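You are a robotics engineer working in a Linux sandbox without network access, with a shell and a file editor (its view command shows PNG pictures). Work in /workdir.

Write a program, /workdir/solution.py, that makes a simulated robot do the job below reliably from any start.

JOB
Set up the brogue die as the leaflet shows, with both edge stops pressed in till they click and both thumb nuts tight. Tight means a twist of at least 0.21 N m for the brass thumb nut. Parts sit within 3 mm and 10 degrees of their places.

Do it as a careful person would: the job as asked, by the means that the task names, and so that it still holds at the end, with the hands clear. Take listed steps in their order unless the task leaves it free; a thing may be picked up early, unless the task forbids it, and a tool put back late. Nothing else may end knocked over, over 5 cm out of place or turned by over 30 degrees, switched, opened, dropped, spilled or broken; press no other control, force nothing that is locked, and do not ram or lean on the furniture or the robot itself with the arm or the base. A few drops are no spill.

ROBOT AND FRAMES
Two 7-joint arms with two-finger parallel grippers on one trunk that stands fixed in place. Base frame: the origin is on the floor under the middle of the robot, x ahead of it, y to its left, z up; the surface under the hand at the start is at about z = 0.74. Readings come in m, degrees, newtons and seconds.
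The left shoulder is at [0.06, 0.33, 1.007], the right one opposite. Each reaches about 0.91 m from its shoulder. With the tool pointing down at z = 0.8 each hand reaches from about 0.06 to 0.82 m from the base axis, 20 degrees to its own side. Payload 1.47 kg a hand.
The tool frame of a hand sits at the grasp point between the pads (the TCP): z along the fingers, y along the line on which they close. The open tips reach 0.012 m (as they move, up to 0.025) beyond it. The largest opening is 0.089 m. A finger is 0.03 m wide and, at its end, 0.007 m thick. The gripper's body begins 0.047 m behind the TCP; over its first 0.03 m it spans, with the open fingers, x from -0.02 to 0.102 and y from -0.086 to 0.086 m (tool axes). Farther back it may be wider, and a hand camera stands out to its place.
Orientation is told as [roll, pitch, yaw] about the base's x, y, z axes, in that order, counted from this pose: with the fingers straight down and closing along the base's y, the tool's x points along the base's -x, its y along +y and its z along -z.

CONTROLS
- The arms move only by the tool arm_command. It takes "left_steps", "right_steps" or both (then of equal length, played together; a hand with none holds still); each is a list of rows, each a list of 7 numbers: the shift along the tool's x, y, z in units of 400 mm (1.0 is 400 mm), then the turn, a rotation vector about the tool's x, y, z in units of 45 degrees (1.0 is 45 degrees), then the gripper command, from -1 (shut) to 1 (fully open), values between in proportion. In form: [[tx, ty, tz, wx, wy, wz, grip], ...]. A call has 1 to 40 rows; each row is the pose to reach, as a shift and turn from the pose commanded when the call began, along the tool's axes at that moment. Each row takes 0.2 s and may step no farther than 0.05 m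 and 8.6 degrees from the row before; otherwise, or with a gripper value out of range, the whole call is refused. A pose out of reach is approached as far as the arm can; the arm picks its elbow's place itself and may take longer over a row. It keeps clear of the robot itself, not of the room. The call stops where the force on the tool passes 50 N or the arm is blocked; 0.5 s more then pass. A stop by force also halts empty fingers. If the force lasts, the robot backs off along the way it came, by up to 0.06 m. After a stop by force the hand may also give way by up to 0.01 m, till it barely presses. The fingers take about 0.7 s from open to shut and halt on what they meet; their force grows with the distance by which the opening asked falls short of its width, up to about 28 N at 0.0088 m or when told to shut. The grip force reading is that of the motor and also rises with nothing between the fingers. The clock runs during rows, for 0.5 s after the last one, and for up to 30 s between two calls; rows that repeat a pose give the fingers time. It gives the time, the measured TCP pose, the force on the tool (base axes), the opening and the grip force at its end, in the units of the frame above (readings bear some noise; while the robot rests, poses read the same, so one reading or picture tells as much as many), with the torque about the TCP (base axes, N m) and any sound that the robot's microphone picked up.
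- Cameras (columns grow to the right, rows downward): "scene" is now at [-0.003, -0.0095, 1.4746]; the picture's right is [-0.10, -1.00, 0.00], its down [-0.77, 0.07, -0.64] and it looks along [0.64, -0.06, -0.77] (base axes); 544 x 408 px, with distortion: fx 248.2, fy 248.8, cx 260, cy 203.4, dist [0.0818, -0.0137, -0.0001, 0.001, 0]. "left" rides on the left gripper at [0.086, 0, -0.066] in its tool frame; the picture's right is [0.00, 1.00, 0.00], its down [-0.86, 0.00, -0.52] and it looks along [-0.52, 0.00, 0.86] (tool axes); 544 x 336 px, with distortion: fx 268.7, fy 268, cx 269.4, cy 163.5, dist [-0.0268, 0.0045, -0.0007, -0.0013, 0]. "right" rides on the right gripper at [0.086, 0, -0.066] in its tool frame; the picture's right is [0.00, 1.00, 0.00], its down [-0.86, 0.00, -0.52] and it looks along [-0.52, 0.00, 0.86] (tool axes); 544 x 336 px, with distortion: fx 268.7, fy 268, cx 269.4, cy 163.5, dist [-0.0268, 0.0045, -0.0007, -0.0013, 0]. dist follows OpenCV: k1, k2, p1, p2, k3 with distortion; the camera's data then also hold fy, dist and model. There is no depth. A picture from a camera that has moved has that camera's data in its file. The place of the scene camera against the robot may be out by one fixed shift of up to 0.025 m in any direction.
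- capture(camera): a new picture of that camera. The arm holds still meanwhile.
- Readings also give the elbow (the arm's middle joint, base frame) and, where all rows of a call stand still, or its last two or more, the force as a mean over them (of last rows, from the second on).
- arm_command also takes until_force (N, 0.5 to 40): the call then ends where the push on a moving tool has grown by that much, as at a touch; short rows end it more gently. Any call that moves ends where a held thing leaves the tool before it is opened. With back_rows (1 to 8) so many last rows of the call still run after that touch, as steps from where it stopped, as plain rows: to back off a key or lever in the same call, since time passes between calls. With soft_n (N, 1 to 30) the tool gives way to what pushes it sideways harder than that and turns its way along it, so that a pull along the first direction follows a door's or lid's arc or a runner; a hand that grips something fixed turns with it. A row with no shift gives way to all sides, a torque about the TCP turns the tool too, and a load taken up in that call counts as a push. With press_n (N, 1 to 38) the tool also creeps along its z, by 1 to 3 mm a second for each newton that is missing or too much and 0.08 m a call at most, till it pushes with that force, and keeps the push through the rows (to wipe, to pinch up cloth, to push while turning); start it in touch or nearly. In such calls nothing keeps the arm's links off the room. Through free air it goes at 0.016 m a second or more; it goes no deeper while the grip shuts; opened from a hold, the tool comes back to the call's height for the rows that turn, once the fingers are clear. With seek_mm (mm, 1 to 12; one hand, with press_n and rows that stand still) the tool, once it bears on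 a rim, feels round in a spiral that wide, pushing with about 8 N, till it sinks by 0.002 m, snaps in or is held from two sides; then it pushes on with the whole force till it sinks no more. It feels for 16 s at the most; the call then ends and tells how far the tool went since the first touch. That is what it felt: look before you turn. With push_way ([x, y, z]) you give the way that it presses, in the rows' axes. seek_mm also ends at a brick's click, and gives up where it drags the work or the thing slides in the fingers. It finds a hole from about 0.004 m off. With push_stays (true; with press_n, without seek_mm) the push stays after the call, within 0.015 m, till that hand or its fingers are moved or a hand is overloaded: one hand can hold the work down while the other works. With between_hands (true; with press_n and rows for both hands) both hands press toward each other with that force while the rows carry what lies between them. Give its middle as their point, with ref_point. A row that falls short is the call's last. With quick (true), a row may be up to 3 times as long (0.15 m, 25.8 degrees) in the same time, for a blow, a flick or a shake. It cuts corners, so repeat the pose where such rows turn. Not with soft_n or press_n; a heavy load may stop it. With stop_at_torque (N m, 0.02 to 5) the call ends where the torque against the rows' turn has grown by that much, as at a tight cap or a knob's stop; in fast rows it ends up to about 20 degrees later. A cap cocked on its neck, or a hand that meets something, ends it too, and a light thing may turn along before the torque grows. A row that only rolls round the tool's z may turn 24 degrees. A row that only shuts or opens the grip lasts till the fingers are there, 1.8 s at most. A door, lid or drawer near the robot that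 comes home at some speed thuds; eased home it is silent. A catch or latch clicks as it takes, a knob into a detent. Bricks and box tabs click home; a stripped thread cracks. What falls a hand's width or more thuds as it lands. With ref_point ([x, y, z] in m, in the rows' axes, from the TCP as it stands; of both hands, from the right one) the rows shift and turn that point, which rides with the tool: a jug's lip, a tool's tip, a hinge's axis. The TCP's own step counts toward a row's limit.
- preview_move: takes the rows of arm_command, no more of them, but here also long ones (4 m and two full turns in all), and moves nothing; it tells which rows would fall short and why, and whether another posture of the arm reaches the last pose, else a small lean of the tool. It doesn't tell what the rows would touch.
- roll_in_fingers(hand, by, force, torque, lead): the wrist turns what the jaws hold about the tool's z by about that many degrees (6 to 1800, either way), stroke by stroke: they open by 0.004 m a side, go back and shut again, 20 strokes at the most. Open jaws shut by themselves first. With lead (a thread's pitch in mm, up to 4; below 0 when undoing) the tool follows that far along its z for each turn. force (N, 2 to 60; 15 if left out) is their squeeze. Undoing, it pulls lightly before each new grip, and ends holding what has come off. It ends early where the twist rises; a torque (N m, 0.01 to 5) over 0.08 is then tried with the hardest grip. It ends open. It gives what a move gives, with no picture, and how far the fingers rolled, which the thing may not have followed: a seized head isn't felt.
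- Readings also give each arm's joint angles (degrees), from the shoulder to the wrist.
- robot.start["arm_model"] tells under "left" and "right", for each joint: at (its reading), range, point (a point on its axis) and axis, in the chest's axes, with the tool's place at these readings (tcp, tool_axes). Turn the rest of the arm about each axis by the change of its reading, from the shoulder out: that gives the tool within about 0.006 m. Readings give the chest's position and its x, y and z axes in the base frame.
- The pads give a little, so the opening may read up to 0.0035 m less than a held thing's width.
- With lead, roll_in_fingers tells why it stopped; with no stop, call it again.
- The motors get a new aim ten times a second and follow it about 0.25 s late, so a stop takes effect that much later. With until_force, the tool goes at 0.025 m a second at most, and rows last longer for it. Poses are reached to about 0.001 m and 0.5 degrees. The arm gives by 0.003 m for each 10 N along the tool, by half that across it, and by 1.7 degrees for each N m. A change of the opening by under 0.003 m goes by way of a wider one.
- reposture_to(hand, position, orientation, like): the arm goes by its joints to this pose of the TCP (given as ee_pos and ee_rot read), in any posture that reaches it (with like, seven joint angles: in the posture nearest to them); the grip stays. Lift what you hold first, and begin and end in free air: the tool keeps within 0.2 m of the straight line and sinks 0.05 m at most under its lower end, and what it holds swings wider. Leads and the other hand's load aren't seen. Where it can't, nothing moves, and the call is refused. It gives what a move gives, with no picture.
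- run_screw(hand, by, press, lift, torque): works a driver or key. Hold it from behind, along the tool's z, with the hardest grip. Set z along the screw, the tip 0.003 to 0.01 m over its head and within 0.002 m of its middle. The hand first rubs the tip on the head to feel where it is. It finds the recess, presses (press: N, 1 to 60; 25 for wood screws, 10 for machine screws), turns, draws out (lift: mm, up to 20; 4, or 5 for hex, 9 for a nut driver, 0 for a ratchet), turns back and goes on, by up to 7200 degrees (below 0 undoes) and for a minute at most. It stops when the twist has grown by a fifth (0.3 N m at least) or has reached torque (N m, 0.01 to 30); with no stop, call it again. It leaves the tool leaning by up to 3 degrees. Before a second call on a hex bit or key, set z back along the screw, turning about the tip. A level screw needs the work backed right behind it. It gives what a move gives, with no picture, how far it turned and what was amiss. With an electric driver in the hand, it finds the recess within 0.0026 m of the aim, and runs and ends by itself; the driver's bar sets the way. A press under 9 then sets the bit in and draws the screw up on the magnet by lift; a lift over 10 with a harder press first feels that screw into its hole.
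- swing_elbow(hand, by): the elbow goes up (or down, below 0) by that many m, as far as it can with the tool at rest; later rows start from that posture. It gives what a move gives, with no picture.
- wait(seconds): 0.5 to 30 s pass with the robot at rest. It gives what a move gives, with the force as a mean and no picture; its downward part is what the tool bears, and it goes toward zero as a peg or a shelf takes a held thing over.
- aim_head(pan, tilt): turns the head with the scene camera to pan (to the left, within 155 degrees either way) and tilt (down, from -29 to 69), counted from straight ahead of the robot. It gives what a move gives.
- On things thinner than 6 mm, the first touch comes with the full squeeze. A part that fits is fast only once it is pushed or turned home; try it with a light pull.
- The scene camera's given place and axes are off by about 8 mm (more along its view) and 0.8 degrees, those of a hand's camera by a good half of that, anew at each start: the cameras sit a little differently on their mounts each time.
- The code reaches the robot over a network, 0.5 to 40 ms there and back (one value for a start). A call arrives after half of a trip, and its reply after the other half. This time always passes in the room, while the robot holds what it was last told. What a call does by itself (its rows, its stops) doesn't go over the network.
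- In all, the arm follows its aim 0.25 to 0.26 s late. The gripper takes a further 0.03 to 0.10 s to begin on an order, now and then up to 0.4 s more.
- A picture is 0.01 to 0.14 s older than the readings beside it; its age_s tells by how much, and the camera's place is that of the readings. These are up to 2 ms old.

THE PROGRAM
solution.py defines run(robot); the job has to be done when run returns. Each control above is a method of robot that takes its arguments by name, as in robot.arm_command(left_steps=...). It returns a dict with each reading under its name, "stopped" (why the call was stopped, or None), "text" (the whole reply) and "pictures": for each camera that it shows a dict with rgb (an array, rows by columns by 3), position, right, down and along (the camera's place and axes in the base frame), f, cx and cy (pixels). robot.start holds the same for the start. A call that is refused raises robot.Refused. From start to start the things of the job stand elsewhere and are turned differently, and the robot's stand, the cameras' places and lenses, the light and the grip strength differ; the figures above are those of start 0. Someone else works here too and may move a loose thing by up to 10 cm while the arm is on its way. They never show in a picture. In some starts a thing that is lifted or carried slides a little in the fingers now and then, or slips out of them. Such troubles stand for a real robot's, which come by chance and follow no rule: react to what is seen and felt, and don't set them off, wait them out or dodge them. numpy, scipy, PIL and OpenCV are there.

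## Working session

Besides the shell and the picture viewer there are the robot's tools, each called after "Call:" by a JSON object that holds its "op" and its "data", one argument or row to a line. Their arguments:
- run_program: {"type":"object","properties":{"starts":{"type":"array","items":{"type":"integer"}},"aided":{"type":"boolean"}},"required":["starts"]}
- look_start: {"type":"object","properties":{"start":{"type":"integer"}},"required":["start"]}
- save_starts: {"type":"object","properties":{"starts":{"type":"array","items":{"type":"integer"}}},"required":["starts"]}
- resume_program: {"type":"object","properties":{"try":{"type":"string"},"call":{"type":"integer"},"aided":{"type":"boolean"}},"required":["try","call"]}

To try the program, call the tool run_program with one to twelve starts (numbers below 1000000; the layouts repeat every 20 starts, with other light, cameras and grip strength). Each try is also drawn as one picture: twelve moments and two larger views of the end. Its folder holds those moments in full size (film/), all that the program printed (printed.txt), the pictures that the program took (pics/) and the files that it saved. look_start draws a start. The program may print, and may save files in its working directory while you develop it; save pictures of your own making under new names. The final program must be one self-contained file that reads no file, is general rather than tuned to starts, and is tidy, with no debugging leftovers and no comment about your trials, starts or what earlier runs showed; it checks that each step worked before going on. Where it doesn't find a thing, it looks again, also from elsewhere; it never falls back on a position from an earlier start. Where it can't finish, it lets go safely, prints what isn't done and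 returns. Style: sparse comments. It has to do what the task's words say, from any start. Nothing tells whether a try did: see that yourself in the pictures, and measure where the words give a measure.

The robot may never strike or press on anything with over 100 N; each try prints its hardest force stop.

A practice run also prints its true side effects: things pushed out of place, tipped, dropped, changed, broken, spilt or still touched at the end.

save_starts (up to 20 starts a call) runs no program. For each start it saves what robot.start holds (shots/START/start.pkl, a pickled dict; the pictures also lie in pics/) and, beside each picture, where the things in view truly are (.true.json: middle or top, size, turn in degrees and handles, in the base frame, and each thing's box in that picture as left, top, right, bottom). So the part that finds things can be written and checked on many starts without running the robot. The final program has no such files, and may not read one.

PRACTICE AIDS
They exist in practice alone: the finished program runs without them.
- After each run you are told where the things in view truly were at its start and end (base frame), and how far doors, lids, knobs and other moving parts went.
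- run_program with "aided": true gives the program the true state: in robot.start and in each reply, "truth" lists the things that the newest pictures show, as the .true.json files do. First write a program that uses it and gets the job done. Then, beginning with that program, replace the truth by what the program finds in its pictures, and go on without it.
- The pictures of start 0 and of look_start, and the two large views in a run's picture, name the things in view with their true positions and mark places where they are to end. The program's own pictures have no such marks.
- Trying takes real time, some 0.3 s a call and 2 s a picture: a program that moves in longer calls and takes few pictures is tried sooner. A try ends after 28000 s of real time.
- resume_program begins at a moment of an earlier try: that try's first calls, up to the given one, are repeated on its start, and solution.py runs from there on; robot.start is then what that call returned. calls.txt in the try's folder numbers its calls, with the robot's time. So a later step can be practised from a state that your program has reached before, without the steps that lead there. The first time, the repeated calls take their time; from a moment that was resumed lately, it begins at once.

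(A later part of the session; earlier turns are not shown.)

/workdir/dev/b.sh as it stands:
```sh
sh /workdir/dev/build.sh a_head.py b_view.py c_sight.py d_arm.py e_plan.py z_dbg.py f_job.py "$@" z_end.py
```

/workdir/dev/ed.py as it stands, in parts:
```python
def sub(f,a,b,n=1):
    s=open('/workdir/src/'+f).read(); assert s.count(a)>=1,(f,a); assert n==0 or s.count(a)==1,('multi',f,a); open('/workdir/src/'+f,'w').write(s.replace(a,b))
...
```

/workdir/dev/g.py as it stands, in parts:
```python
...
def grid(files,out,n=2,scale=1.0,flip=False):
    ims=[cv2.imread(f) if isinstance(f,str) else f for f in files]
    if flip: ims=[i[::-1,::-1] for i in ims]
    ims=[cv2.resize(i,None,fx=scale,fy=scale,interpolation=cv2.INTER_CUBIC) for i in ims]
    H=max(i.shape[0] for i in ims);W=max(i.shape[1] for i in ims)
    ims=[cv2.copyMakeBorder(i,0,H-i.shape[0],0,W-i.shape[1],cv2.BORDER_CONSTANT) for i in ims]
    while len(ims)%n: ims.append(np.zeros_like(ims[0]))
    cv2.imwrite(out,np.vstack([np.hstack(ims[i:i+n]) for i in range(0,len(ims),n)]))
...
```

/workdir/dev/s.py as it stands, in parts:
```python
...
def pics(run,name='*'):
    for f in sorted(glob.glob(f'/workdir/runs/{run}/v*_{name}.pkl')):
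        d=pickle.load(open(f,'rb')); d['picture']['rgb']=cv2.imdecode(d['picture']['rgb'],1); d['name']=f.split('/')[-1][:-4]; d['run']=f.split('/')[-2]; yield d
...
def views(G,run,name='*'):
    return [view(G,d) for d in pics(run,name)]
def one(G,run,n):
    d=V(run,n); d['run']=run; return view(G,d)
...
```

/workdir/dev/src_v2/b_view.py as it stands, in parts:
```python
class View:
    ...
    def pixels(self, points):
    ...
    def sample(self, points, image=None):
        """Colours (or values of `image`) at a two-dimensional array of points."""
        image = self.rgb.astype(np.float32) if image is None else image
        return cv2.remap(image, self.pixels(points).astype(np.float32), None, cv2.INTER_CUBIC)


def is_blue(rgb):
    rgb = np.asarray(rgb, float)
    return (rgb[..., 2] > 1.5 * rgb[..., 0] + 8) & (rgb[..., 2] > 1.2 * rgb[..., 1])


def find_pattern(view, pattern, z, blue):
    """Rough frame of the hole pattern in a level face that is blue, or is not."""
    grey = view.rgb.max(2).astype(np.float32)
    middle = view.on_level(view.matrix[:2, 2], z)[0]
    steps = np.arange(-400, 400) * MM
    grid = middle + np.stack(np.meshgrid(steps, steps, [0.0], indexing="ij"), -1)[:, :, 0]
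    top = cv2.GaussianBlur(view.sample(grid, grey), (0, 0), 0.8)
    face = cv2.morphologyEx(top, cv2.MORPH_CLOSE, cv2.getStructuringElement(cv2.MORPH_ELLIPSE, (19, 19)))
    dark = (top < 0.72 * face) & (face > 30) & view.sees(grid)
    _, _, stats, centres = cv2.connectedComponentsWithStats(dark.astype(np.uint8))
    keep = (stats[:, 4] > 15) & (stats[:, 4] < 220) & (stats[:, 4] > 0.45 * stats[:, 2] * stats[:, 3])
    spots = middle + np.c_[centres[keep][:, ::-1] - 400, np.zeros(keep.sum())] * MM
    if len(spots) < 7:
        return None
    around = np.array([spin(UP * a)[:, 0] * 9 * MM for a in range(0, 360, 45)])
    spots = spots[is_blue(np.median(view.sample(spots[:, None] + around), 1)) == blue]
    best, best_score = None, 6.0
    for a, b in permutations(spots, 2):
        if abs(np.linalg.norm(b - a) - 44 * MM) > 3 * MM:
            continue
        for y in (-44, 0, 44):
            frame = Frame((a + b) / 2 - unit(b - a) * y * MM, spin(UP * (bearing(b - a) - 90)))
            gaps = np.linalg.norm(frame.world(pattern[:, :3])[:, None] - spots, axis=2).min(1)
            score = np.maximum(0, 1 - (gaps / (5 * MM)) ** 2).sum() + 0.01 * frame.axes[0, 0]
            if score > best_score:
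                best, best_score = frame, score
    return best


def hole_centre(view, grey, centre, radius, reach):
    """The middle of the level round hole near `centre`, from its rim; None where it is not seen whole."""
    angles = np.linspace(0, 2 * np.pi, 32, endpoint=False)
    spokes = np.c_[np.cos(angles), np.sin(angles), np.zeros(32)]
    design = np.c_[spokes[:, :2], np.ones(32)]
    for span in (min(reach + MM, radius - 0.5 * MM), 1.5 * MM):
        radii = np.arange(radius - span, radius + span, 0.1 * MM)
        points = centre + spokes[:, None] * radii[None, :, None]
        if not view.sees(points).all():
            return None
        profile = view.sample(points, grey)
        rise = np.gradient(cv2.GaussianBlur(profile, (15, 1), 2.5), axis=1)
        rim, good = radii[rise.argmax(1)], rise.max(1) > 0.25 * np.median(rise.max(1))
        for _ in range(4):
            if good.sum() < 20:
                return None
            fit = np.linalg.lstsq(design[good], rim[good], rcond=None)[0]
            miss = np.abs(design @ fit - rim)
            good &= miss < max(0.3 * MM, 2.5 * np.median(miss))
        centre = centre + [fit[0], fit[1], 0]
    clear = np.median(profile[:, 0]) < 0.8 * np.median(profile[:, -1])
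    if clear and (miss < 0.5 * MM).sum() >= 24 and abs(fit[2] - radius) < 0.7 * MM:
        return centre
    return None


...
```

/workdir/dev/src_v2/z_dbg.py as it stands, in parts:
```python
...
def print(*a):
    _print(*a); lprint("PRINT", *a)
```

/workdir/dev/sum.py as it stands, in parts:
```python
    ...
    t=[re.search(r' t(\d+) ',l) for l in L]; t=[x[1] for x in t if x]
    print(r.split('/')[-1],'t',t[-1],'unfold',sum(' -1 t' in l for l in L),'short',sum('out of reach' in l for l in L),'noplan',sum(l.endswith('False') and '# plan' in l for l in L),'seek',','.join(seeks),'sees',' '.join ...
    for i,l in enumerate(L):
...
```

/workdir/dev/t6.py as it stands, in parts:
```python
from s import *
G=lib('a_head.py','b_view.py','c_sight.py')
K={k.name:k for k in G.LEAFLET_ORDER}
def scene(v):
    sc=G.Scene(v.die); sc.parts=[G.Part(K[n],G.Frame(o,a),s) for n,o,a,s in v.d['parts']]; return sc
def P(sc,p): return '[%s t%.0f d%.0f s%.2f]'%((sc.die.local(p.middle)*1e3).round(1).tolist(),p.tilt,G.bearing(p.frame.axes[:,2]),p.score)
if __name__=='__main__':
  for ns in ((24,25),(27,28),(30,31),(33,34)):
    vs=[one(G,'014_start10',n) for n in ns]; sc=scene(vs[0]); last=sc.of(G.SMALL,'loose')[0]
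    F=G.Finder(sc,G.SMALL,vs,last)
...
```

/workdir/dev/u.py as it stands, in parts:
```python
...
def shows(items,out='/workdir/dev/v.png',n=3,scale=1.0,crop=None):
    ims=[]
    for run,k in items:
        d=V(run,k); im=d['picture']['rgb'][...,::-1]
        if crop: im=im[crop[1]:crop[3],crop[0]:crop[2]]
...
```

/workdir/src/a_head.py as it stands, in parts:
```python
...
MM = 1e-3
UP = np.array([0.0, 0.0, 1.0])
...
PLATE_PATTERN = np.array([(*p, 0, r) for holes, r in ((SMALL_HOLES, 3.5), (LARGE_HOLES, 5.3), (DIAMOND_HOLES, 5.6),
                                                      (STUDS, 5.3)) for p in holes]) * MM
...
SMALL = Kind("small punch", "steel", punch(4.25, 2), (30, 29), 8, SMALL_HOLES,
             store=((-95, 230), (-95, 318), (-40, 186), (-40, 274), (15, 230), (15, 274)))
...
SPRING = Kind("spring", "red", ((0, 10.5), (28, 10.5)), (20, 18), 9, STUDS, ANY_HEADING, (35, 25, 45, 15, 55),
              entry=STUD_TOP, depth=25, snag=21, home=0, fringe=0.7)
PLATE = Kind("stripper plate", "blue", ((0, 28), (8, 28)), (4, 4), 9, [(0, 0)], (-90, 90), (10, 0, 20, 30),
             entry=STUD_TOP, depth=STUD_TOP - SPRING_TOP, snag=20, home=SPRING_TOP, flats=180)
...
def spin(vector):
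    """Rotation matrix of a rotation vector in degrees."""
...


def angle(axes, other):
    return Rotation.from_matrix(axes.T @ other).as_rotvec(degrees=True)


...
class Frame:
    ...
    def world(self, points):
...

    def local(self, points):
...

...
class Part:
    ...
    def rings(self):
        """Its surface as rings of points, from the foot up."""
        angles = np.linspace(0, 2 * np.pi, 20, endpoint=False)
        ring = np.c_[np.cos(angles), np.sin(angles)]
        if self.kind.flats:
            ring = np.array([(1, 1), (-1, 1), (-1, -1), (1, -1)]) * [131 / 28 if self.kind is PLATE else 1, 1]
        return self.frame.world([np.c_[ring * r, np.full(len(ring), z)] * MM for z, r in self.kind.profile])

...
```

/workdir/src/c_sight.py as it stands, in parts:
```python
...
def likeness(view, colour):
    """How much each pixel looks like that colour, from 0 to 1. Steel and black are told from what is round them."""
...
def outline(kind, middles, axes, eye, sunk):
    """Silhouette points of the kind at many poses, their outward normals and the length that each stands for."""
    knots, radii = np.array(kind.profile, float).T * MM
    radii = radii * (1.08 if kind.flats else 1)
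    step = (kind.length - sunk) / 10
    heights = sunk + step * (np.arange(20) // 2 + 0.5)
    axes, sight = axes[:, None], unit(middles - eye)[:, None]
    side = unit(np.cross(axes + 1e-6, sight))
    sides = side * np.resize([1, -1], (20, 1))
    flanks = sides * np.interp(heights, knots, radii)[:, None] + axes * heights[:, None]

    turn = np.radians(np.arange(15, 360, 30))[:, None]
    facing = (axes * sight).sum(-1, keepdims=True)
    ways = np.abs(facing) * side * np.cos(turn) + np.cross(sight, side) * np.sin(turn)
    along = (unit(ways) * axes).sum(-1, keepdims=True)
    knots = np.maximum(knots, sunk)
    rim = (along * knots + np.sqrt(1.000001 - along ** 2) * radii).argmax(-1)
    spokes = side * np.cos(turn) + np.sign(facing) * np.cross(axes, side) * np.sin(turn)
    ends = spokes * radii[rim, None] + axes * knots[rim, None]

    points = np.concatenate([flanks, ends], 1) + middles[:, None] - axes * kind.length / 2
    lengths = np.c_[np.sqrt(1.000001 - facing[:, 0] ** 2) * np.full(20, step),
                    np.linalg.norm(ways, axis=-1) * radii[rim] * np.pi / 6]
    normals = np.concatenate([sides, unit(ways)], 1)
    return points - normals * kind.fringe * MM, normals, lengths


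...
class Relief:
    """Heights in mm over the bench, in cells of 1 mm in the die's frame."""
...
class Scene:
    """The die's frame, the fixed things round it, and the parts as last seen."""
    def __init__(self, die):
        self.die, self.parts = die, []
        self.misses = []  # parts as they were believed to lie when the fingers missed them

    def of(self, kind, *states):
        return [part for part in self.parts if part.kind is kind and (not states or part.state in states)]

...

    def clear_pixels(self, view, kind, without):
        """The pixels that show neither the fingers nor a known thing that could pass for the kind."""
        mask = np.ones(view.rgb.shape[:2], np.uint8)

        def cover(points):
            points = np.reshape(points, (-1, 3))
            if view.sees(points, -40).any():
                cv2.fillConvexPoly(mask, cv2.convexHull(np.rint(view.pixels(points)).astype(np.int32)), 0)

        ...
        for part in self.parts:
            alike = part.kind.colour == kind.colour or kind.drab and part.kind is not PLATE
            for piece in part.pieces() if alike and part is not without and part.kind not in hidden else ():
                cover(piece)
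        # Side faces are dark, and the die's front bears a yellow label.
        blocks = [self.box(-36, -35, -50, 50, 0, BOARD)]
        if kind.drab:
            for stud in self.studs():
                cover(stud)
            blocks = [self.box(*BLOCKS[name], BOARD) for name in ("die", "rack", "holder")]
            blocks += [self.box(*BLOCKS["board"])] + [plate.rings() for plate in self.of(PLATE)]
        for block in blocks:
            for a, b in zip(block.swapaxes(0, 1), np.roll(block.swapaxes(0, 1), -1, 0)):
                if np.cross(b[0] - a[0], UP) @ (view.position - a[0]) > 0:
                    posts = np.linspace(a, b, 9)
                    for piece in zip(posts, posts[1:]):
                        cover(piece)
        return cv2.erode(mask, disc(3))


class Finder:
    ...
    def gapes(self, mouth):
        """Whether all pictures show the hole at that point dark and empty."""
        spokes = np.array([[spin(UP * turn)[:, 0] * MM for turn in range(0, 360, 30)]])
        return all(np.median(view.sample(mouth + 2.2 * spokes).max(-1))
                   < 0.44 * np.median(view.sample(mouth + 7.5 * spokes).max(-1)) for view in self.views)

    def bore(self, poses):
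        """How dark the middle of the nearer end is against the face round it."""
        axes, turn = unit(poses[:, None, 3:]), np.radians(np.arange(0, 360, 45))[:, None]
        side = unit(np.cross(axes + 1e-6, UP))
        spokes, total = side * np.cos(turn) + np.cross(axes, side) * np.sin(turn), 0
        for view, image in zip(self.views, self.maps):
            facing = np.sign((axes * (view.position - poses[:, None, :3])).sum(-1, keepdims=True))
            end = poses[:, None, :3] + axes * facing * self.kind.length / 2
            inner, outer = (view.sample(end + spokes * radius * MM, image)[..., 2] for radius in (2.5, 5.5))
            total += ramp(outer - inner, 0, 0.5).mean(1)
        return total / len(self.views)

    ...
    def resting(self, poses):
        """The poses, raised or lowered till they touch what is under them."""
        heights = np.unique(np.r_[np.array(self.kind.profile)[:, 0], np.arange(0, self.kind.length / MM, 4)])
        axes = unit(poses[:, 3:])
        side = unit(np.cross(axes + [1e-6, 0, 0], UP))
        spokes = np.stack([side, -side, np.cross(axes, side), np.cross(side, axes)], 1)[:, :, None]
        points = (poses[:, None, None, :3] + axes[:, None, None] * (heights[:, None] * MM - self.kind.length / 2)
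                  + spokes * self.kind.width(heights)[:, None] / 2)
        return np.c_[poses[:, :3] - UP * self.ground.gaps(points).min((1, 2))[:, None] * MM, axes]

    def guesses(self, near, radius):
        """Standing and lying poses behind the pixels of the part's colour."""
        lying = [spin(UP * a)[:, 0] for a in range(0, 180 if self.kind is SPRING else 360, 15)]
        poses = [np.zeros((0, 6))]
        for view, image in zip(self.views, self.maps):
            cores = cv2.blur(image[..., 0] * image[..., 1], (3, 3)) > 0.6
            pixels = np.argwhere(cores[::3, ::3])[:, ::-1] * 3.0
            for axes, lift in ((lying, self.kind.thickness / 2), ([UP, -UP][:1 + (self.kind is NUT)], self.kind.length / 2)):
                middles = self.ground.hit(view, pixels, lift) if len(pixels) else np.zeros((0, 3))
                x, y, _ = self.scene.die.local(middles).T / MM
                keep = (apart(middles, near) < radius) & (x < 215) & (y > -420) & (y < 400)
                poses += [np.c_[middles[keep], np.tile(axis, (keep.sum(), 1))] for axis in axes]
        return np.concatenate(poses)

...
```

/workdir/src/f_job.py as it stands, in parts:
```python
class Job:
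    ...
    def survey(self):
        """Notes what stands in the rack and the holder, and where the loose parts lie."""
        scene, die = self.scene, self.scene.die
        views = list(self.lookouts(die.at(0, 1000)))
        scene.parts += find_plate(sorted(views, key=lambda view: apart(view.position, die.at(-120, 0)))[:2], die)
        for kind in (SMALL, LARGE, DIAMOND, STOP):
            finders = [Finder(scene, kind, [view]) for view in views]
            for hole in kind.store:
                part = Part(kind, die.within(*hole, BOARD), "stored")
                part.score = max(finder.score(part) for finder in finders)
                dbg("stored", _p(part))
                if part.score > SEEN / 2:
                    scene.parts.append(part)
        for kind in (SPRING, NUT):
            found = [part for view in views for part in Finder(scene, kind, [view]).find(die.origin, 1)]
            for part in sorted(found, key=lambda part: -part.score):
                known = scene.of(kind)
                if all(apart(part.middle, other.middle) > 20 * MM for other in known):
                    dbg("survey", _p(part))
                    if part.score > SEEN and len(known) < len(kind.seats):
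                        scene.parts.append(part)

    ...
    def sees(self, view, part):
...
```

```bash
cd /workdir; for r in 50 56; do echo == $r; L=runs/019_start$r/log.txt; grep -n "LET GO\|# examine\|# search\|PRINT\|# plan\|# sees" $L | awk '/LET GO small/{f=1} /LET GO edge/{f=0} f' | grep -v "plan seat.*cost [0-9] \|plan seat.*cost 1[0-9] " | cut -c1-175 | sed 's/  # //; s/ loose//g; s/open .*//' | head -42; done
```

```text
== 50
188:LET GO small punch [-13.  77.  12.]
192:PRINT small punch: let go for practice; looking again
203:examine small[-85.3,111.4,-6.1 tilt58 dir-103 s0.68] small[109.0,34.7,-17.8 tilt90 dir93 s0.54] small[109.4,51.0,-17.8 tilt90 dir95 s0.48]
208:examine small[-88.1,117.4,2.6 tilt5 dir159 s0.53] small[-176.1,113.8,-31.8 tilt90 dir89 s0.28] small[-176.8,18.7,-31.8 tilt90 dir87 s0.23]
210:plan seat left cost 35 h-81 l37 -> h-0 l35 [-13. -44.   0.] 
217:PRINT small punch: the fingers did not shut on it; looking again
225:examine small[-85.7,122.7,1.5 tilt159 dir53 s0.41] small[-5.3,27.6,4.2 tilt90 dir-63 s0.31] small[-175.9,114.6,-31.8 tilt90 dir89 s0.31]
228:search small[-25.2,129.9,4.2 tilt90 dir180 s0.52] small[-123.8,87.1,21.2 tilt0 dir0 s0.50] small[-121.9,66.4,21.2 tilt0 dir0 s0.47]
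233:examine small[-85.5,113.7,-2.6 tilt44 dir-104 s0.61] small[-11.1,130.9,4.2 tilt90 dir2 s0.30] small[-2.8,20.6,4.2 tilt90 dir57 s0.28]
241:examine small[-85.7,122.3,0.9 tilt154 dir56 s0.42] small[-4.0,26.3,4.2 tilt90 dir-61 s0.32] small[-1.6,86.4,4.2 tilt90 dir88 s0.29]
249:examine small[-2.9,68.7,4.2 tilt90 dir-89 s0.32] small[-2.7,85.1,4.2 tilt90 dir91 s0.30] small[-176.4,4.7,-31.8 tilt90 dir-87 s0.26]
252:search small[-13.0,44.0,10.0 tilt0 dir0 s0.93 seated] small[165.5,200.3,-31.8 tilt90 dir-88 s0.64] small[165.6,175.3,-31.8 tilt90 dir-89 s0.62]
257:examine small[108.8,-6.9,-17.8 tilt90 dir92 s0.54] small[108.9,49.8,-17.8 tilt90 dir-93 s0.46] small[109.6,24.6,-17.8 tilt90 dir93 s0.46]
262:examine small[194.5,249.4,-31.8 tilt90 dir0 s0.27] small[172.1,242.9,-11.5 tilt0 dir0 s0.23] small[215.6,88.6,-31.8 tilt90 dir96 s0.22]
266:search small[-2.2,71.6,4.2 tilt90 dir-92 s0.36] small[-173.9,-66.8,-11.5 tilt0 dir0 s0.34] small[-173.3,-44.7,-11.5 tilt0 dir0 s0.31]
275:examine small[109.6,0.9,-17.8 tilt90 dir-94 s0.57] small[-13.0,44.0,10.0 tilt0 dir0 s0.55 seated] small[-85.6,110.3,-7.1 tilt61 dir-103 s0.51]
277:plan seat left cost 32 h-15 l35 -> h-0 l35 [-13. -44.   0.] 
290:sees small[-13.0,-44.0,10.0 tilt0 dir0 s0.81] 0.54
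292:plan seat left cost 28 h-0 l35 -> h-0 l35 [-13.  -0.   0.] 
306:sees small[-13.0,-0.0,10.0 tilt0 dir0 s0.66] 0.55
308:plan seat left cost 43 h60 l35 -> h-0 l35 [  0. -66.   0.] 
322:sees large[0.0,-66.0,10.0 tilt0 dir0 s0.79] 0.77
327:plan seat left cost 33 h-15 l35 -> h-0 l35 [  0. -22.   0.] 
340:sees large[0.0,-22.0,10.0 tilt0 dir0 s0.97] 0.77
345:plan seat left cost 22 h-15 l35 -> h-0 l35 [-0. 22.  0.] 
351:LET GO large punch [ 13. 114.  63.]
355:PRINT large punch: let go for practice; looking again
365:examine large[118.9,148.8,-16.3 tilt90 dir115 s0.94] large[113.7,164.2,-16.3 tilt90 dir108 s0.42] large[128.7,127.4,-16.3 tilt90 dir-66 s0.41]
370:examine large[118.9,149.3,-16.3 tilt90 dir115 s0.93] large[127.1,131.2,-16.3 tilt90 dir-65 s0.49] large[109.5,165.2,-16.3 tilt90 dir121 s0.38]
372:plan store left cost 16 h-65 l60 -> h-0 l-30 [-95. 274. -14.] 
386:examine large[-95.0,274.0,2.5 tilt0 dir0 s0.68 stored] large[-40.0,230.0,2.5 tilt0 dir0 s0.00 stored]
388:plan seat left cost 31 h60 l35 -> h-0 l35 [-0. 22.  0.] 
403:sees large[-0.0,22.0,10.0 tilt0 dir0 s0.68] 0.76
405:plan seat left cost 23 h-0 l35 -> h-0 l35 [-0. 66.  0.] 
420:sees large[-0.0,66.0,10.0 tilt0 dir0 s0.94] 0.76
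422:plan seat left cost 40 h-90 l35 -> h-45 l35 [ -0. -88.   0.] 
436:sees diamond[-0.0,-88.0,10.0 tilt0 dir0 s0.91] 0.80
438:plan seat left cost 28 h-0 l35 -> h-45 l35 [ 0. 88.  0.] 
444:LET GO diamond punch [-50. 256.  -2.]
448:PRINT diamond punch: let go for practice; looking again
455:examine diamond[-28.4,230.6,-8.5 tilt90 dir-50 s0.71] diamond[-41.0,245.8,-8.5 tilt90 dir130 s0.38] diamond[-17.0,219.1,-8.5 tilt90 dir140 s0.24]
460:plan store left cost 17 h-50 l-14 -> h-90 l76 [-40. 318. -14.] 
== 56
127:LET GO small punch [ 7. 24. 12.]
131:PRINT small punch: let go for practice; looking again
139:examine small[-13.0,0.0,10.0 tilt0 dir0 s0.56 seated] small[108.8,-49.0,-17.8 tilt90 dir-95 s0.53] small[109.7,0.3,-17.8 tilt90 dir-94 s0.47]
153:sees small[13.0,-44.0,10.0 tilt0 dir0 s0.39] 0.78
173:sees small[13.0,-0.0,10.0 tilt0 dir0 s0.94] 0.40
192:sees small[13.0,44.0,10.0 tilt0 dir0 s0.70] 0.73
197:plan seat left cost 27 h0 l35 -> h0 l35 [-13. -44.   0.] 
212:sees small[-13.0,-44.0,10.0 tilt0 dir0 s0.75] 0.58
217:plan seat left cost 22 h0 l35 -> h0 l35 [-13.  44.   0.] 
233:sees small[-13.0,44.0,10.0 tilt0 dir0 s0.52] 0.60
238:plan seat left cost 35 h45 l35 -> h0 l35 [ -0. -66.   0.] 
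252:sees large[-0.0,-66.0,10.0 tilt0 dir0 s0.71] 0.73
257:plan seat left cost 24 h-15 l35 -> h0 l35 [ -0. -22.   0.] 
262:LET GO large punch [13.  1. 46.]
266:PRINT large punch: let go for practice; looking again
276:examine large[-19.4,-7.7,5.7 tilt90 dir-162 s0.75] large[-41.2,-17.8,5.7 tilt90 dir-157 s0.27] large[-1.4,-3.0,24.5 tilt0 dir0 s0.26]
278:plan shift left cost 34 h15 l0 -> h0 l0 [-210.   80.  -36.] 
291:examine large[-198.8,81.8,-30.2 tilt90 dir-179 s0.84] large[-181.1,82.0,-11.5 tilt0 dir0 s0.26] large[-218.2,78.6,-11.5 tilt0 dir0 s0.20]
293:plan store left cost 25 h1 l70 -> h0 l-20 [-95. 274. -14.] 
312:examine large[-95.0,274.0,2.5 tilt0 dir0 s0.71 stored] large[-40.0,230.0,2.5 tilt0 dir0 s-0.12 stored]
314:plan seat left cost 30 h45 l35 -> h0 l35 [ -0. -22.   0.] 
320:PRINT large punch: it slipped out of the fingers; looking again
328:examine large[-0.0,-22.0,10.0 tilt0 dir0 s0.00 seated] large[0.0,22.0,10.0 tilt0 dir0 s0.00 seated] large[0.0,66.0,10.0 tilt0 dir0 s0.00 seated]
331:search large[-51.1,146.6,-8.3 tilt90 dir-81 s0.41] large[-47.4,125.5,2.5 tilt0 dir0 s0.38] large[-0.0,-22.0,10.0 tilt0 dir0 s0.00 seated]
338:examine large[-48.3,134.8,2.9 tilt10 dir105 s0.32] large[-48.2,117.2,-16.3 tilt90 dir87 s0.15] large[0.0,66.0,10.0 tilt0 dir0 s0.00 seated]
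341:search large[-0.0,-22.0,10.0 tilt0 dir0 s0.00 seated] large[0.0,22.0,10.0 tilt0 dir0 s0.00 seated] large[0.0,66.0,10.0 tilt0 dir0 s0.00 seated]
347:search large[-42.2,145.0,-8.3 tilt90 dir-119 s0.44] large[-52.9,126.5,2.5 tilt0 dir0 s0.39] large[-0.0,-22.0,10.0 tilt0 dir0 s0.00 seated]
353:search large[-46.8,131.1,2.5 tilt0 dir0 s0.36] large[-0.0,-22.0,10.0 tilt0 dir0 s0.00 seated] large[0.0,22.0,10.0 tilt0 dir0 s0.00 seated]
357:search large[-0.0,-22.0,10.0 tilt0 dir0 s0.00 seated] large[0.0,22.0,10.0 tilt0 dir0 s0.00 seated] large[0.0,66.0,10.0 tilt0 dir0 s0.00 seated]
362:search large[-47.7,131.0,2.5 tilt0 dir0 s0.36] large[-0.0,-22.0,10.0 tilt0 dir0 s0.00 seated] large[0.0,22.0,10.0 tilt0 dir0 s0.00 seated]
368:search large[-0.0,-22.0,10.0 tilt0 dir0 s0.00 seated] large[0.0,22.0,10.0 tilt0 dir0 s0.00 seated] large[0.0,66.0,10.0 tilt0 dir0 s0.00 seated]
373:search large[-53.9,137.2,2.5 tilt0 dir0 s0.43] large[-43.1,124.3,3.7 tilt90 dir-51 s0.28] large[-0.0,-22.0,10.0 tilt0 dir0 s0.00 seated]
375:plan seat left cost 21 h-16 l40 -> h0 l35 [ -0. -22.   0.] 
388:sees large[-0.0,-22.0,10.0 tilt0 dir0 s0.32] 0.73
390:plan seat left cost 21 h-15 l35 -> h0 l35 [ 0. 22.  0.] 
403:sees large[0.0,22.0,10.0 tilt0 dir0 s0.90] 0.72
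405:plan seat left cost 22 h0 l35 -> h0 l35 [ 0. 66.  0.] 
411:PRINT large punch: it slipped out of the fingers; looking again
419:examine large[15.1,340.6,-8.3 tilt90 dir78 s0.86] large[11.3,324.0,10.5 tilt0 dir0 s0.44] large[20.5,356.3,-8.3 tilt90 dir71 s0.39]
421:plan store left cost 19 h78 l-14 -> h-60 l76 [ 15. 318. -14.] 
427:PRINT large punch: it slipped out of the fingers; looking again
437:examine large[-95.0,274.0,2.5 tilt0 dir0 s-0.12 stored] large[-40.0,230.0,2.5 tilt0 dir0 s-0.12 stored] large[15.0,318.0,2.5 tilt0 dir0 s-0.12 stored]
```

```bash
cd /workdir; for r in 019_start50 019_start42 016_start21 016_start24 016_start36 015_start10; do echo == $r; grep "stop_=\|fingers rolled\|nut down" runs/$r/log.txt | sed -E "s/^ +([0-9]+) ([lr]) ([0-9]+) t[0-9]+ p [-0-9.]+,[-0-9.]+,([0-9.]+) (h[-0-9]+) .* (T[-0-9.]+) (w[0-9.]+)[^ ]* q[-0-9,]* +/\2\3 z\4 \5 \6 \7 /; s/'fingers rolled: /roll/; s/'strokes: /s/; s/stopped: the twist at the wrist rose to the torque asked for/TQ/; s/stopped in row/row/; s/the torque grew by as much as was asked/GREW/; s/[]['=,]//g; s/stop_//; s/  # //" | cut -c1-60 | head -22 | paste -sd'|'; done
```

```text
== 019_start50
r36 z847.8 h4 T0.04 w29.3 0.33 |r0 z844.3 h3 T0.03 w44.6 roll900.0 s7|r36 z845.0 h4 T0.01 w30.1 0.33 |r0 z842.2 h4 T-0.02 w45.0 roll900.0 s7|r36 z842.6 h4 T0.04 w28.4 0.33 |r0 z841.3 h-103 T0.00 w44.5 roll301.0 s4 TQ|r36 z841.2 h16 T0.06 w29.5 0.33 row 7 (right): the torque gr|nut down 0.66 up 0.44 True|l36 z847.0 h-37 T0.05 w29.3 0.33 |l0 z844.8 h-37 T0.03 w44.6 roll900.0 s7|l36 z843.8 h-37 T0.02 w30.1 0.33 |l0 z840.0 h-38 T-0.02 w44.7 roll900.0 s7|l36 z840.0 h-37 T0.02 w28.7 0.33 |l0 z838.3 h-30 T0.00 w44.0 roll344.0 s5 TQ|l36 z838.7 h-30 T-0.02 w28.9 0.33 row 20 (left): the torque |nut down 0.66 up 0.39 True|r36 z841.0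 h16 T0.04 w29.0 0.33 row 8 (right): the torque gr|nut down 0.64 up 0.47 True
== 019_start42
r36 z846.8 h4 T0.04 w29.6 0.33 |r0 z844.6 h3 T0.03 w44.6 roll900.0 s7|r36 z844.5 h4 T0.04 w28.9 0.33 |r0 z842.5 h3 T0.01 w44.4 roll900.0 s7|r36 z842.6 h4 T0.04 w29.9 0.33 |r0 z842.0 h-145 T0.01 w45.3 roll324.0 s4 TQ|r36 z841.6 h4 T0.18 w28.7 0.33 |r0 z841.1 h-92 T0.01 w44.6 roll686.0 s8 TQ|r36 z841.4 h4 T-0.05 w29.7 0.33 |r0 z841.5 h-3 T0.01 w44.5 roll2.0 s2 TQ|r36 z841.6 h4 T-0.05 w29.8 0.33 |r0 z842.0 h-4 T0.00 w44.8 roll2.0 s2 TQ|nut down 0.64 up 0.50 False|l36 z848.7 h-37 T0.03 w29.7 0.33 |l0 z845.9 h-38 T0.05 w44.4 roll900.0 s7|l36 z846.5 h-37 T0.07 w30.3 0.33 |l0 z844.2 h-38 T-0.01 w45.1 roll900.0 s7|l36 z844.2 h-37 T0.05 w29.0 0.33 |l0 z843.2 h77 T0.02 w44.5 roll409.0 s8 TQ|l36 z843.1 h-37 T-0.03 w29.4 0.33 |l0 z842.9 h-45 T0.04 w44.6 roll2.0 s2 TQ|l36 z843.1 h-37 T-0.04 w29.6 0.33 
== 016_start21
r0 z843.3 h-162 T-0.02 w43.9 roll720.0 s5|r0 z841.5 h-163 T-0.02 w44.2 roll720.0 s5|r0 z839.2 h-163 T0.03 w44.2 roll720.0 s5|r0 z839.7 h-9 T0.01 w44.2 roll11.0 s2 TQ|r14 z839.7 h-11 T-0.09 w28.9 0.25 row 9 (right): the torque |nut down 0.65 up 0.44 True|l0 z846.1 h156 T-0.01 w44.9 roll720.0 s5|l0 z844.7 h156 T-0.01 w44.2 roll720.0 s5|l0 z841.8 h156 T-0.02 w44.2 roll720.0 s5|l0 z842.3 h76 T0.01 w44.2 roll244.0 s7 TQ|l14 z842.3 h76 T0.01 w29.1 0.25 row 4 (left): the torque gre|nut down 0.60 up 0.32 True|r0 z839.8 h74 T0.03 w44.5 roll266.0 s9 TQ|r14 z839.9 h74 T-0.04 w29.3 0.25 row 4 (right): the torque g|nut down 0.64 up 0.44 True
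== 016_start24
r0 z845.7 h-168 T0.02 w44.5 roll720.0 s5|r0 z843.5 h12 T0.00 w44.5 roll720.0 s6|r0 z841.6 h12 T0.03 w44.5 roll720.0 s6|r0 z841.7 h-8 T0.01 w44.5 roll11.0 s2 TQ|r14 z841.7 h-9 T-0.08 w29.0 0.25 row 3 (right): the torque g|nut down 0.69 up 0.42 True|l0 z846.0 h-25 T0.00 w44.3 roll720.0 s6|l0 z844.0 h-25 T0.03 w44.3 roll720.0 s6|l0 z842.5 h-25 T-0.03 w44.3 roll720.0 s6|l0 z841.7 h-48 T0.01 w44.3 roll11.0 s2 TQ|l14 z841.7 h-48 T0.04 w29.2 0.25 row 4 (left): the torque gr|nut down 0.65 up 0.41 True|r0 z841.1 h-9 T0.00 w45.6 roll17.0 s2 TQ|r14 z841.1 h-9 T-0.06 w29.3 0.25 row 4 (right): the torque g|nut down 0.69 up 0.40 True
== 016_start36
r0 z845.4 h20 T-0.02 w44.2 roll720.0 s6|r0 z843.5 h20 T0.00 w44.2 roll720.0 s6|r0 z841.9 h20 T0.00 w44.2 roll720.0 s6|r0 z841.0 h-10 T-0.01 w44.2 roll21.0 s2 TQ|r14 z841.1 h-11 T-0.03 w28.8 0.25 row 5 (right): the torque |nut down 0.62 up 0.40 True|l0 z845.0 h163 T-0.03 w45.3 roll720.0 s5|l0 z841.0 h-43 T-0.01 w44.3 roll720.0 s6|l0 z838.2 h-43 T-0.01 w43.8 roll720.0 s6|l0 z837.9 h-57 T0.00 w43.8 roll11.0 s2 TQ|l14 z837.9 h-57 T0.01 w29.1 0.25 row 3 (left): the torque gr|nut down 0.61 up 0.46 True|r0 z839.9 h16 T0.00 w44.5 roll2.0 s2 TQ|r14 z839.9 h16 T-0.01 w29.2 0.25 row 3 (right): the torque g|nut down 0.62 up 0.42 True
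== 015_start10
r0 z844.5 h-162 T0.06 w44.3 roll720.0 s5|r0 z842.4 h-162 T0.05 w44.3 roll720.0 s5|r0 z840.3 h-162 T-0.02 w44.3 roll720.0 s5|r0 z840.6 h-12 T-0.05 w44.3 roll21.0 s2 TQ|r14 z840.6 h-13 T0.00 w29.2 0.25 row 5 (right): the torque g|l0 z843.5 h157 T0.05 w44.8 roll720.0 s5|l0 z840.5 h-53 T0.04 w44.1 roll720.0 s6|l0 z838.8 h157 T-0.01 w44.8 roll720.0 s5|l0 z838.5 h-73 T0.01 w44.8 roll11.0 s2 TQ|l14 z838.5 h-73 T-0.02 w29.4 0.25 row 4 (left): the torque g|r0 z841.9 h17 T0.01 w44.0 roll2.0 s2 TQ|r14 z841.9 h16 T-0.07 w28.9 0.25 row 3 (right): the torque g
```

```bash
cd /workdir/dev; sed -n 195,208p ../runs/019_start50/log.txt | grep pic; sed -n 131,139p ../runs/019_start56/log.txt | grep pic; cat > lk.py <<'E'
from t6 import *
def lk(items,kind,n=4,scale=1):
    ims=[]
    for R,k in items:
        v=one(G,R,k); sc=scene(v); m=G.likeness(v,kind.colour); c=sc.clear_pixels(v,kind,(sc.of(kind,'loose') or [None])[0])
        ims+=[v.rgb[...,::-1].copy(),np.dstack([m*255*c,m*255*c,m*255*c+(1-c)*(60+m*120)]).astype(np.uint8)]
    grid([cv2.resize(i,None,fx=scale,fy=scale) for i in ims],'/workdir/dev/v.png',n)
E
python - <<'E'
from lk import *
import subprocess
def nums(R,a,b): return [(R,int(n)) for n in re.findall(r'pic (\d+) near','\n'.join(open(f'/workdir/runs/{R}/log.txt').read().split('\n')[a:b]))]
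lk(nums('019_start50',195,203)+nums('019_start56',131,139),G.SMALL,2)
E
```

```text
    pic 026 near
    pic 027 near
    pic 028 near
    pic 029 near
    pic 023 near
    pic 024 near
```

View /workdir/dev/v.png

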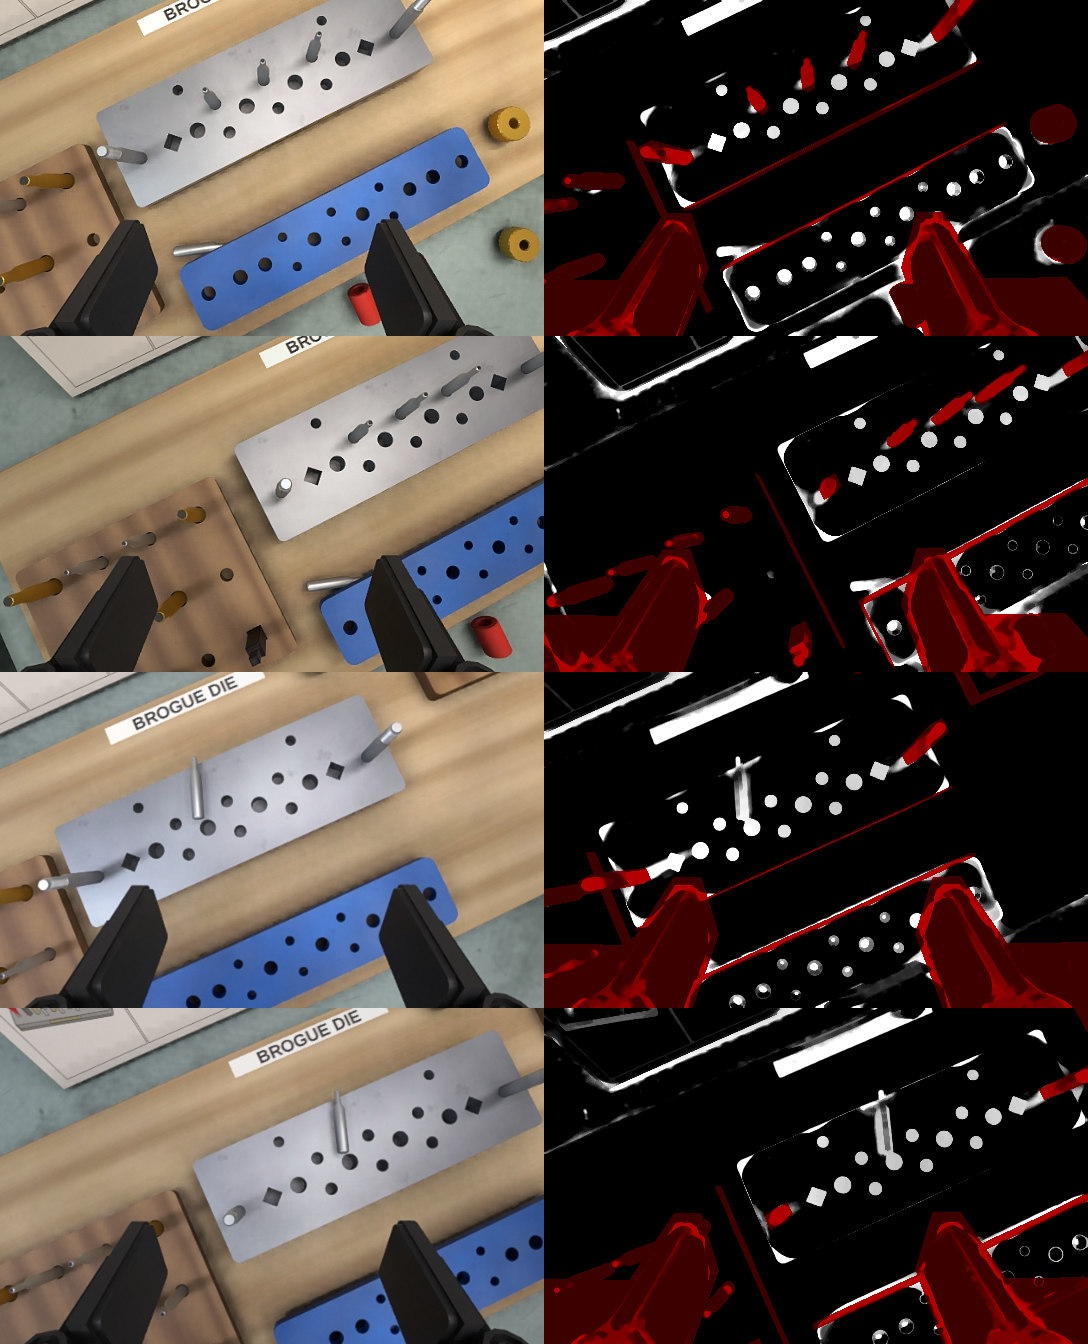

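```bash
cd /workdir; f(){ grep -n "LET GO\|# examine\|# search\|PRINT\|# plan\|# sees\|hardest at 50 N'\]$\|passed" runs/019_start$1/log.txt | grep -v "^[0-9]*:    [0-9]" | awk "/LET GO $2/{f=1} f" | sed -E 's/  # //; s/ loose//g; s/open .*//; s/(\] [a-z]+\[[^]]*\]) .*/\1/; s/looking again//' | cut -c1-130 | head -$3; }; f 45 small 16; grep -n -m1 -B3 "hardest at 50" runs/019_start45/log.txt | cut -c1-230; echo; f 50 diamond 16; echo; f 59 diamond 9; echo; f 47 stripper 5
```

```text
240:LET GO small punch [  7. 187.  39.]
244:PRINT small punch: let go for practice; 
254:examine small[-0.4,188.5,10.5 tilt0 dir0 s0.36] small[-2.9,64.9,4.2 tilt90 dir59 s0.32]
258:search small[157.6,-114.7,-31.8 tilt90 dir87 s0.56] small[192.0,181.5,-31.8 tilt90 dir-0 s0.55]
266:examine small[111.1,-50.6,-17.8 tilt90 dir92 s0.48] small[111.5,-30.7,-17.8 tilt90 dir93 s0.42]
271:examine small[110.5,-50.5,-17.8 tilt90 dir-94 s0.45] small[110.2,47.1,-17.8 tilt90 dir93 s0.45]
280:examine small[160.3,174.1,-11.4 tilt8 dir-82 s0.31] small[180.3,181.0,-31.8 tilt90 dir-176 s0.30]
284:search small[-13.9,46.3,24.5 tilt0 dir0 s0.73] small[-1.8,67.2,24.5 tilt0 dir0 s0.68]
289:examine small[109.3,50.2,-17.8 tilt90 dir-93 s0.48] small[109.8,5.4,-17.8 tilt90 dir-93 s0.47]
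294:examine small[109.1,35.5,-17.8 tilt90 dir93 s0.60] small[0.0,66.0,10.0 tilt0 dir0 s0.43]
296:plan shift left cost 71 h-15 l45 -> h70 l45 [-210.  160.  -36.] 
300:PRINT small punch: something is in the fingers' way; 
305:examine small[110.1,50.8,-17.8 tilt90 dir92 s0.48] small[109.9,-47.6,-17.8 tilt90 dir92 s0.47]
307:plan shift left cost 74 h-45 l25 -> h70 l25 [-210.   80.  -36.] 
314:PRINT small punch: the fingers did not shut on it; 
319:examine small[110.4,-47.8,-17.8 tilt90 dir-93 s0.45] small[2.6,93.8,4.2 tilt90 dir-89 s0.44]
358-    271 r 3 t604 p 634.5,70.7,839.3 h0 l25 e -0.5,-0.0,-0.6 a0.1 F -0.3,-0.2,0.7 T-0.01 w60.0/60.0 q-15,-11,32,48  
359-    272 r 9 t606 p 633.3,69.4,804.3 h0 l25 e -1.7,-1.3,-0.6 a0.1 F -0.1,-0.2,0.4 T0.00 w60.0/60.0 q-16,-11,28,49 until=8 
360-    273 r 2 t607 p 629.0,81.2,806.0 h1 l25 e -6.0,10.5,1.1 a0.9 F -0.8,10.9,0.4 T0.09 w10.0/0.0 q-15,-11,28,50  
361:    274 r 19 t609 p 632.8,67.0,873.8 h0 l25 e 209.5,16.9,80.5 a1.7 F 0.6,-0.7,5.2 T0.05 w0.0/0.0 q-15,-10,33,47  ['stops so far: 1, the hardest at 50 N', 'stopped in row 6 (right): the force on the tool passed its limit at 50 

444:LET GO diamond punch [-50. 256.  -2.]
448:PRINT diamond punch: let go for practice; 
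455:examine diamond[-28.4,230.6,-8.5 tilt90 dir-50 s0.71] diamond[-41.0,245.8,-8.5 tilt90 dir130 s0.38]
460:plan store left cost 17 h-50 l-14 -> h-90 l76 [-40. 318. -14.] 
467:PRINT diamond punch: the fingers did not shut on it; 
472:examine diamond[6.2,314.2,-8.5 tilt90 dir-0 s0.71] diamond[-11.0,314.1,-8.5 tilt90 dir-179 s0.41]
477:examine diamond[4.7,314.5,-8.5 tilt90 dir1 s0.63] diamond[-19.4,313.9,-8.5 tilt90 dir-179 s0.33]
479:plan store left cost 13 h1 l-14 -> h-90 l76 [-40. 318. -14.] 
497:examine diamond[-40.0,318.0,2.5 tilt0 dir0 s0.66 stored] diamond[15.0,318.0,2.5 tilt0 dir0 s0.16 stored]
499:plan seat left cost 34 h-0 l30 -> h-45 l30 [ 0. 88.  0.] 
504:PRINT diamond punch: it slipped out of the fingers; 
511:examine diamond[-24.5,218.3,10.5 tilt0 dir0 s0.66] diamond[0.0,88.0,10.0 tilt0 dir0 s0.54 seated]
515:plan seat right cost 33 h-0 l35 -> h-0 l35 [37. 66.  0.] 
528:plan seat right cost 7 h-0 l35 -> h-0 l35 [ 37. -66.   0.] 
533:LET GO edge stop [  40. -173.    2.]
537:PRINT edge stop: let go for practice; 

405:LET GO diamond punch [-21. 173.  -2.]
409:PRINT diamond punch: let go for practice; 
416:examine diamond[0.0,88.0,10.0 tilt0 dir0 s0.54 seated] diamond[4.7,148.1,-13.2 tilt105 dir-24 s0.47]
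418:plan shift left cost 55 h75 l0 -> h0 l0 [-210.  160.  -36.] 
425:PRINT diamond punch: the fingers did not shut on it; 
431:examine diamond[26.7,140.3,-16.5 tilt90 dir-0 s0.64] diamond[0.0,88.0,10.0 tilt0 dir0 s0.36 seated]
433:PRINT Stopped: a diamond punch lies where it cannot be gripped. Not done: diamond punch, edge stop, spring, stripper plate, th

709:LET GO stripper plate [-22. -14.  46.]
713:PRINT stripper plate: let go for practice; 
724:examine
728:search
733:search
```

```bash
cd /workdir; for f in runs/01[5-9]*/log.txt; do grep -B1 "slipped out" $f | grep -v "^--" | paste - - | sed -E "s/^ +[0-9]+ [lr] ([0-9]+) t[0-9]+ p ([-0-9.,]+) .* e ([-0-9.,]+) .*q[-0-9,]* */$(echo $f | cut -c6-16) n\1 p\2 /; s/the held thing left the tool//; s/: it slipped.*//" | cut -c1-130; done | grep -v "019_start45"; cd dev; python - <<'E'
from s import *
L=open('/workdir/runs/019_start47/log.txt').read().split('LET GO stripper')[1]
ns=[int(n) for n in re.findall(r'pic (\d+) near',L)]; print(ns)
shows([('019_start47',n) for n in ns[:2]],n=2)
E
```

```text
016_start21 n19 p644.1,269.6,901.1 ['stopped in row 8 (left):  =']	PRINT large punch
016_start36 n15 p761.2,-38.4,881.4 ['stopped in row 9 (right):  =']	PRINT thumb nut
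017_start49 n30 p390.1,-110.7,880.7 ['heard: thud', 'stopped in row 15 (right):  =']	PRINT spring
018_start43 n18 p487.2,159.6,813.4 	PRINT mishap small punch it slipped out of the fingers
019_start50 n19 p634.4,57.0,915.1 ['heard: thud', 'stopped in row 15 (left):  =']	PRINT diamond punch
019_start56 n20 p679.5,-3.0,894.5 ['stopped in row 15 (left):  =']	PRINT large punch
019_start56 n19 p694.6,330.1,899.0 ['stopped in row 8 (left):  =']	PRINT large punch
019_start56 n35 p693.3,363.3,885.1 ['heard: thud', 'stopped in row 23 (left):  =']	PRINT large punch
[77, 78]
```

View /workdir/dev/v.png

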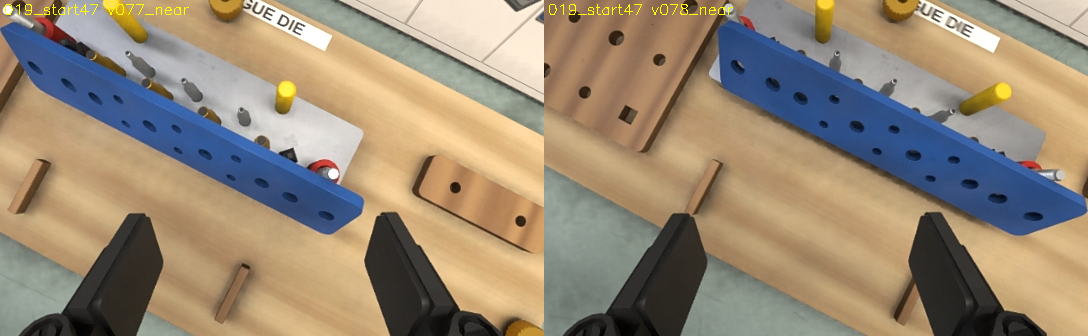

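```bash
cd /workdir/dev; cp ../src/*.py src_v2/; python - <<'E'
from ed import *
sub('c_sight.py','''        self.misses = []  # parts as they were believed to lie when the fingers missed them
''','''        self.misses = []  # parts as they were believed to lie when the fingers missed them
        self.clutter = np.zeros((0, 3))  # holes, labels and shadows that look like steel
''')
sub('c_sight.py','''    def clear_pixels(self, view, kind, without):''','''    def note_clutter(self, views):
        ground = self.ground()
        cells = np.stack(np.meshgrid(*map(np.arange, Relief.SIZE), indexing="ij"), -1)
        points = self.die.world(np.dstack([cells + Relief.CORNER, ground.heights]) * MM)
        alike, seen = 0, 0
        for view in views:
            clear = self.clear_pixels(view, SMALL, None).astype(np.float32)
            weight = view.sees(points) * view.sample(points, clear)
            alike += weight * view.sample(points, np.maximum(likeness(view, "steel"), likeness(view, "black")))
            seen += weight
        fixed = np.ones(Relief.SIZE, bool)
        for plate in self.of(PLATE):
            fixed &= np.any(np.abs(plate.frame.local(points)[..., :2]) > [140 * MM, 37 * MM], -1)
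        self.clutter = points[fixed & (seen > 0.5) & (alike > 0.45 * seen)]

    def clear_pixels(self, view, kind, without):''')
sub('c_sight.py','''                cover(stud)
''','''                cover(stud)
            for plate, (x, y, _, radius) in product(self.of(PLATE), PLATE_PATTERN):
                cover(plate.frame.world([y, x, PLATE.length] + radius * spokes(12) @ np.eye(3)))
            columns, rows = np.rint(view.pixels(self.clutter[view.sees(self.clutter)])).astype(int).T
            mask[rows, columns] = 0
'''.replace(' @ np.eye(3)',''))
sub('a_head.py','''def angle(axes, other):''','''def spokes(count):
    """Level unit vectors all round."""
    angles = np.linspace(0, 2 * np.pi, count, endpoint=False)
    return np.c_[np.cos(angles), np.sin(angles), np.zeros(count)]


def angle(axes, other):''')
sub('a_head.py','''        angles = np.linspace(0, 2 * np.pi, 20, endpoint=False)
        ring = np.c_[np.cos(angles), np.sin(angles)]
''','''        ring = spokes(20)[:, :2]
''')
sub('b_view.py','''    around = np.array([spin(UP * a)[:, 0] * 9 * MM for a in range(0, 360, 45)])
    spots = spots[is_blue(np.median(view.sample(spots[:, None] + around), 1)) == blue]''','''    spots = spots[is_blue(np.median(view.sample(spots[:, None] + spokes(8) * 9 * MM), 1)) == blue]''')
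sub('b_view.py','''    angles = np.linspace(0, 2 * np.pi, 32, endpoint=False)
    spokes = np.c_[np.cos(angles), np.sin(angles), np.zeros(32)]
    design = np.c_[spokes[:, :2], np.ones(32)]
''','''    design = spokes(32) + UP
''')
sub('b_view.py','centre + spokes[:, None] * radii','centre + spokes(32)[:, None] * radii')
sub('c_sight.py','''        spokes = np.array([[spin(UP * turn)[:, 0] * MM for turn in range(0, 360, 30)]])
        return all(np.median(view.sample(mouth + 2.2 * spokes).max(-1))
                   < 0.44 * np.median(view.sample(mouth + 7.5 * spokes).max(-1)) for view in self.views)''','''        ring = spokes(12)[None] * MM
        return all(np.median(view.sample(mouth + 2.2 * ring).max(-1))
                   < 0.44 * np.median(view.sample(mouth + 7.5 * ring).max(-1)) for view in self.views)''')
s=open('/workdir/src/c_sight.py').read()
for a,b in (('    spokes = side * np.cos(turn) + np.sign(facing)','    radials = side * np.cos(turn) + np.sign(facing)'),('ends = spokes * radii','ends = radials * radii'),('        spokes, total = side','        radials, total = side'),('end + spokes * radius','end + radials * radius'),('        spokes = np.stack([side, -side','        radials = np.stack([side, -side'),('+ spokes * self.kind.width','+ radials * self.kind.width'),
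 ('lying = [spin(UP * a)[:, 0] for a in range(0, 180 if self.kind is SPRING else 360, 15)]','lying = spokes(24)[:12 if self.kind is SPRING else 24]')):
    assert s.count(a)==1,a; s=s.replace(a,b)
open('/workdir/src/c_sight.py','w').write(s)
sub('f_job.py','''                        scene.parts.append(part)

    def examine''','''                        scene.parts.append(part)
        scene.note_clutter(views)

    def examine''')
s=open('t6.py').read()
s=s.replace("for n,o,a,s in v.d['parts']]; return sc","for n,o,a,s in v.d['parts']]\n    R=v.d['run']\n    if R not in _cl and sc.parts:\n        d=[d for d in pics(R) if d['parts']][0]; s0=G.Scene(v.die); s0.parts=[G.Part(K[n],G.Frame(o,a),s) for n,o,a,s in d['parts']]; s0.note_clutter(views(G,R,'scan')[:8]); _cl[R]=s0.clutter\n    sc.clutter=_cl.get(R,sc.clutter); return sc").replace("def scene(v)","_cl={}\ndef scene(v)")
open('t6.py','w').write(s)
E
python - <<'E'
from lk import *
import time
t=time.time(); lk([('019_start56',23),('019_start45',28),('019_start59',35)],G.SMALL,2); print(time.time()-t)
E
```

```text
21.974178552627563
```

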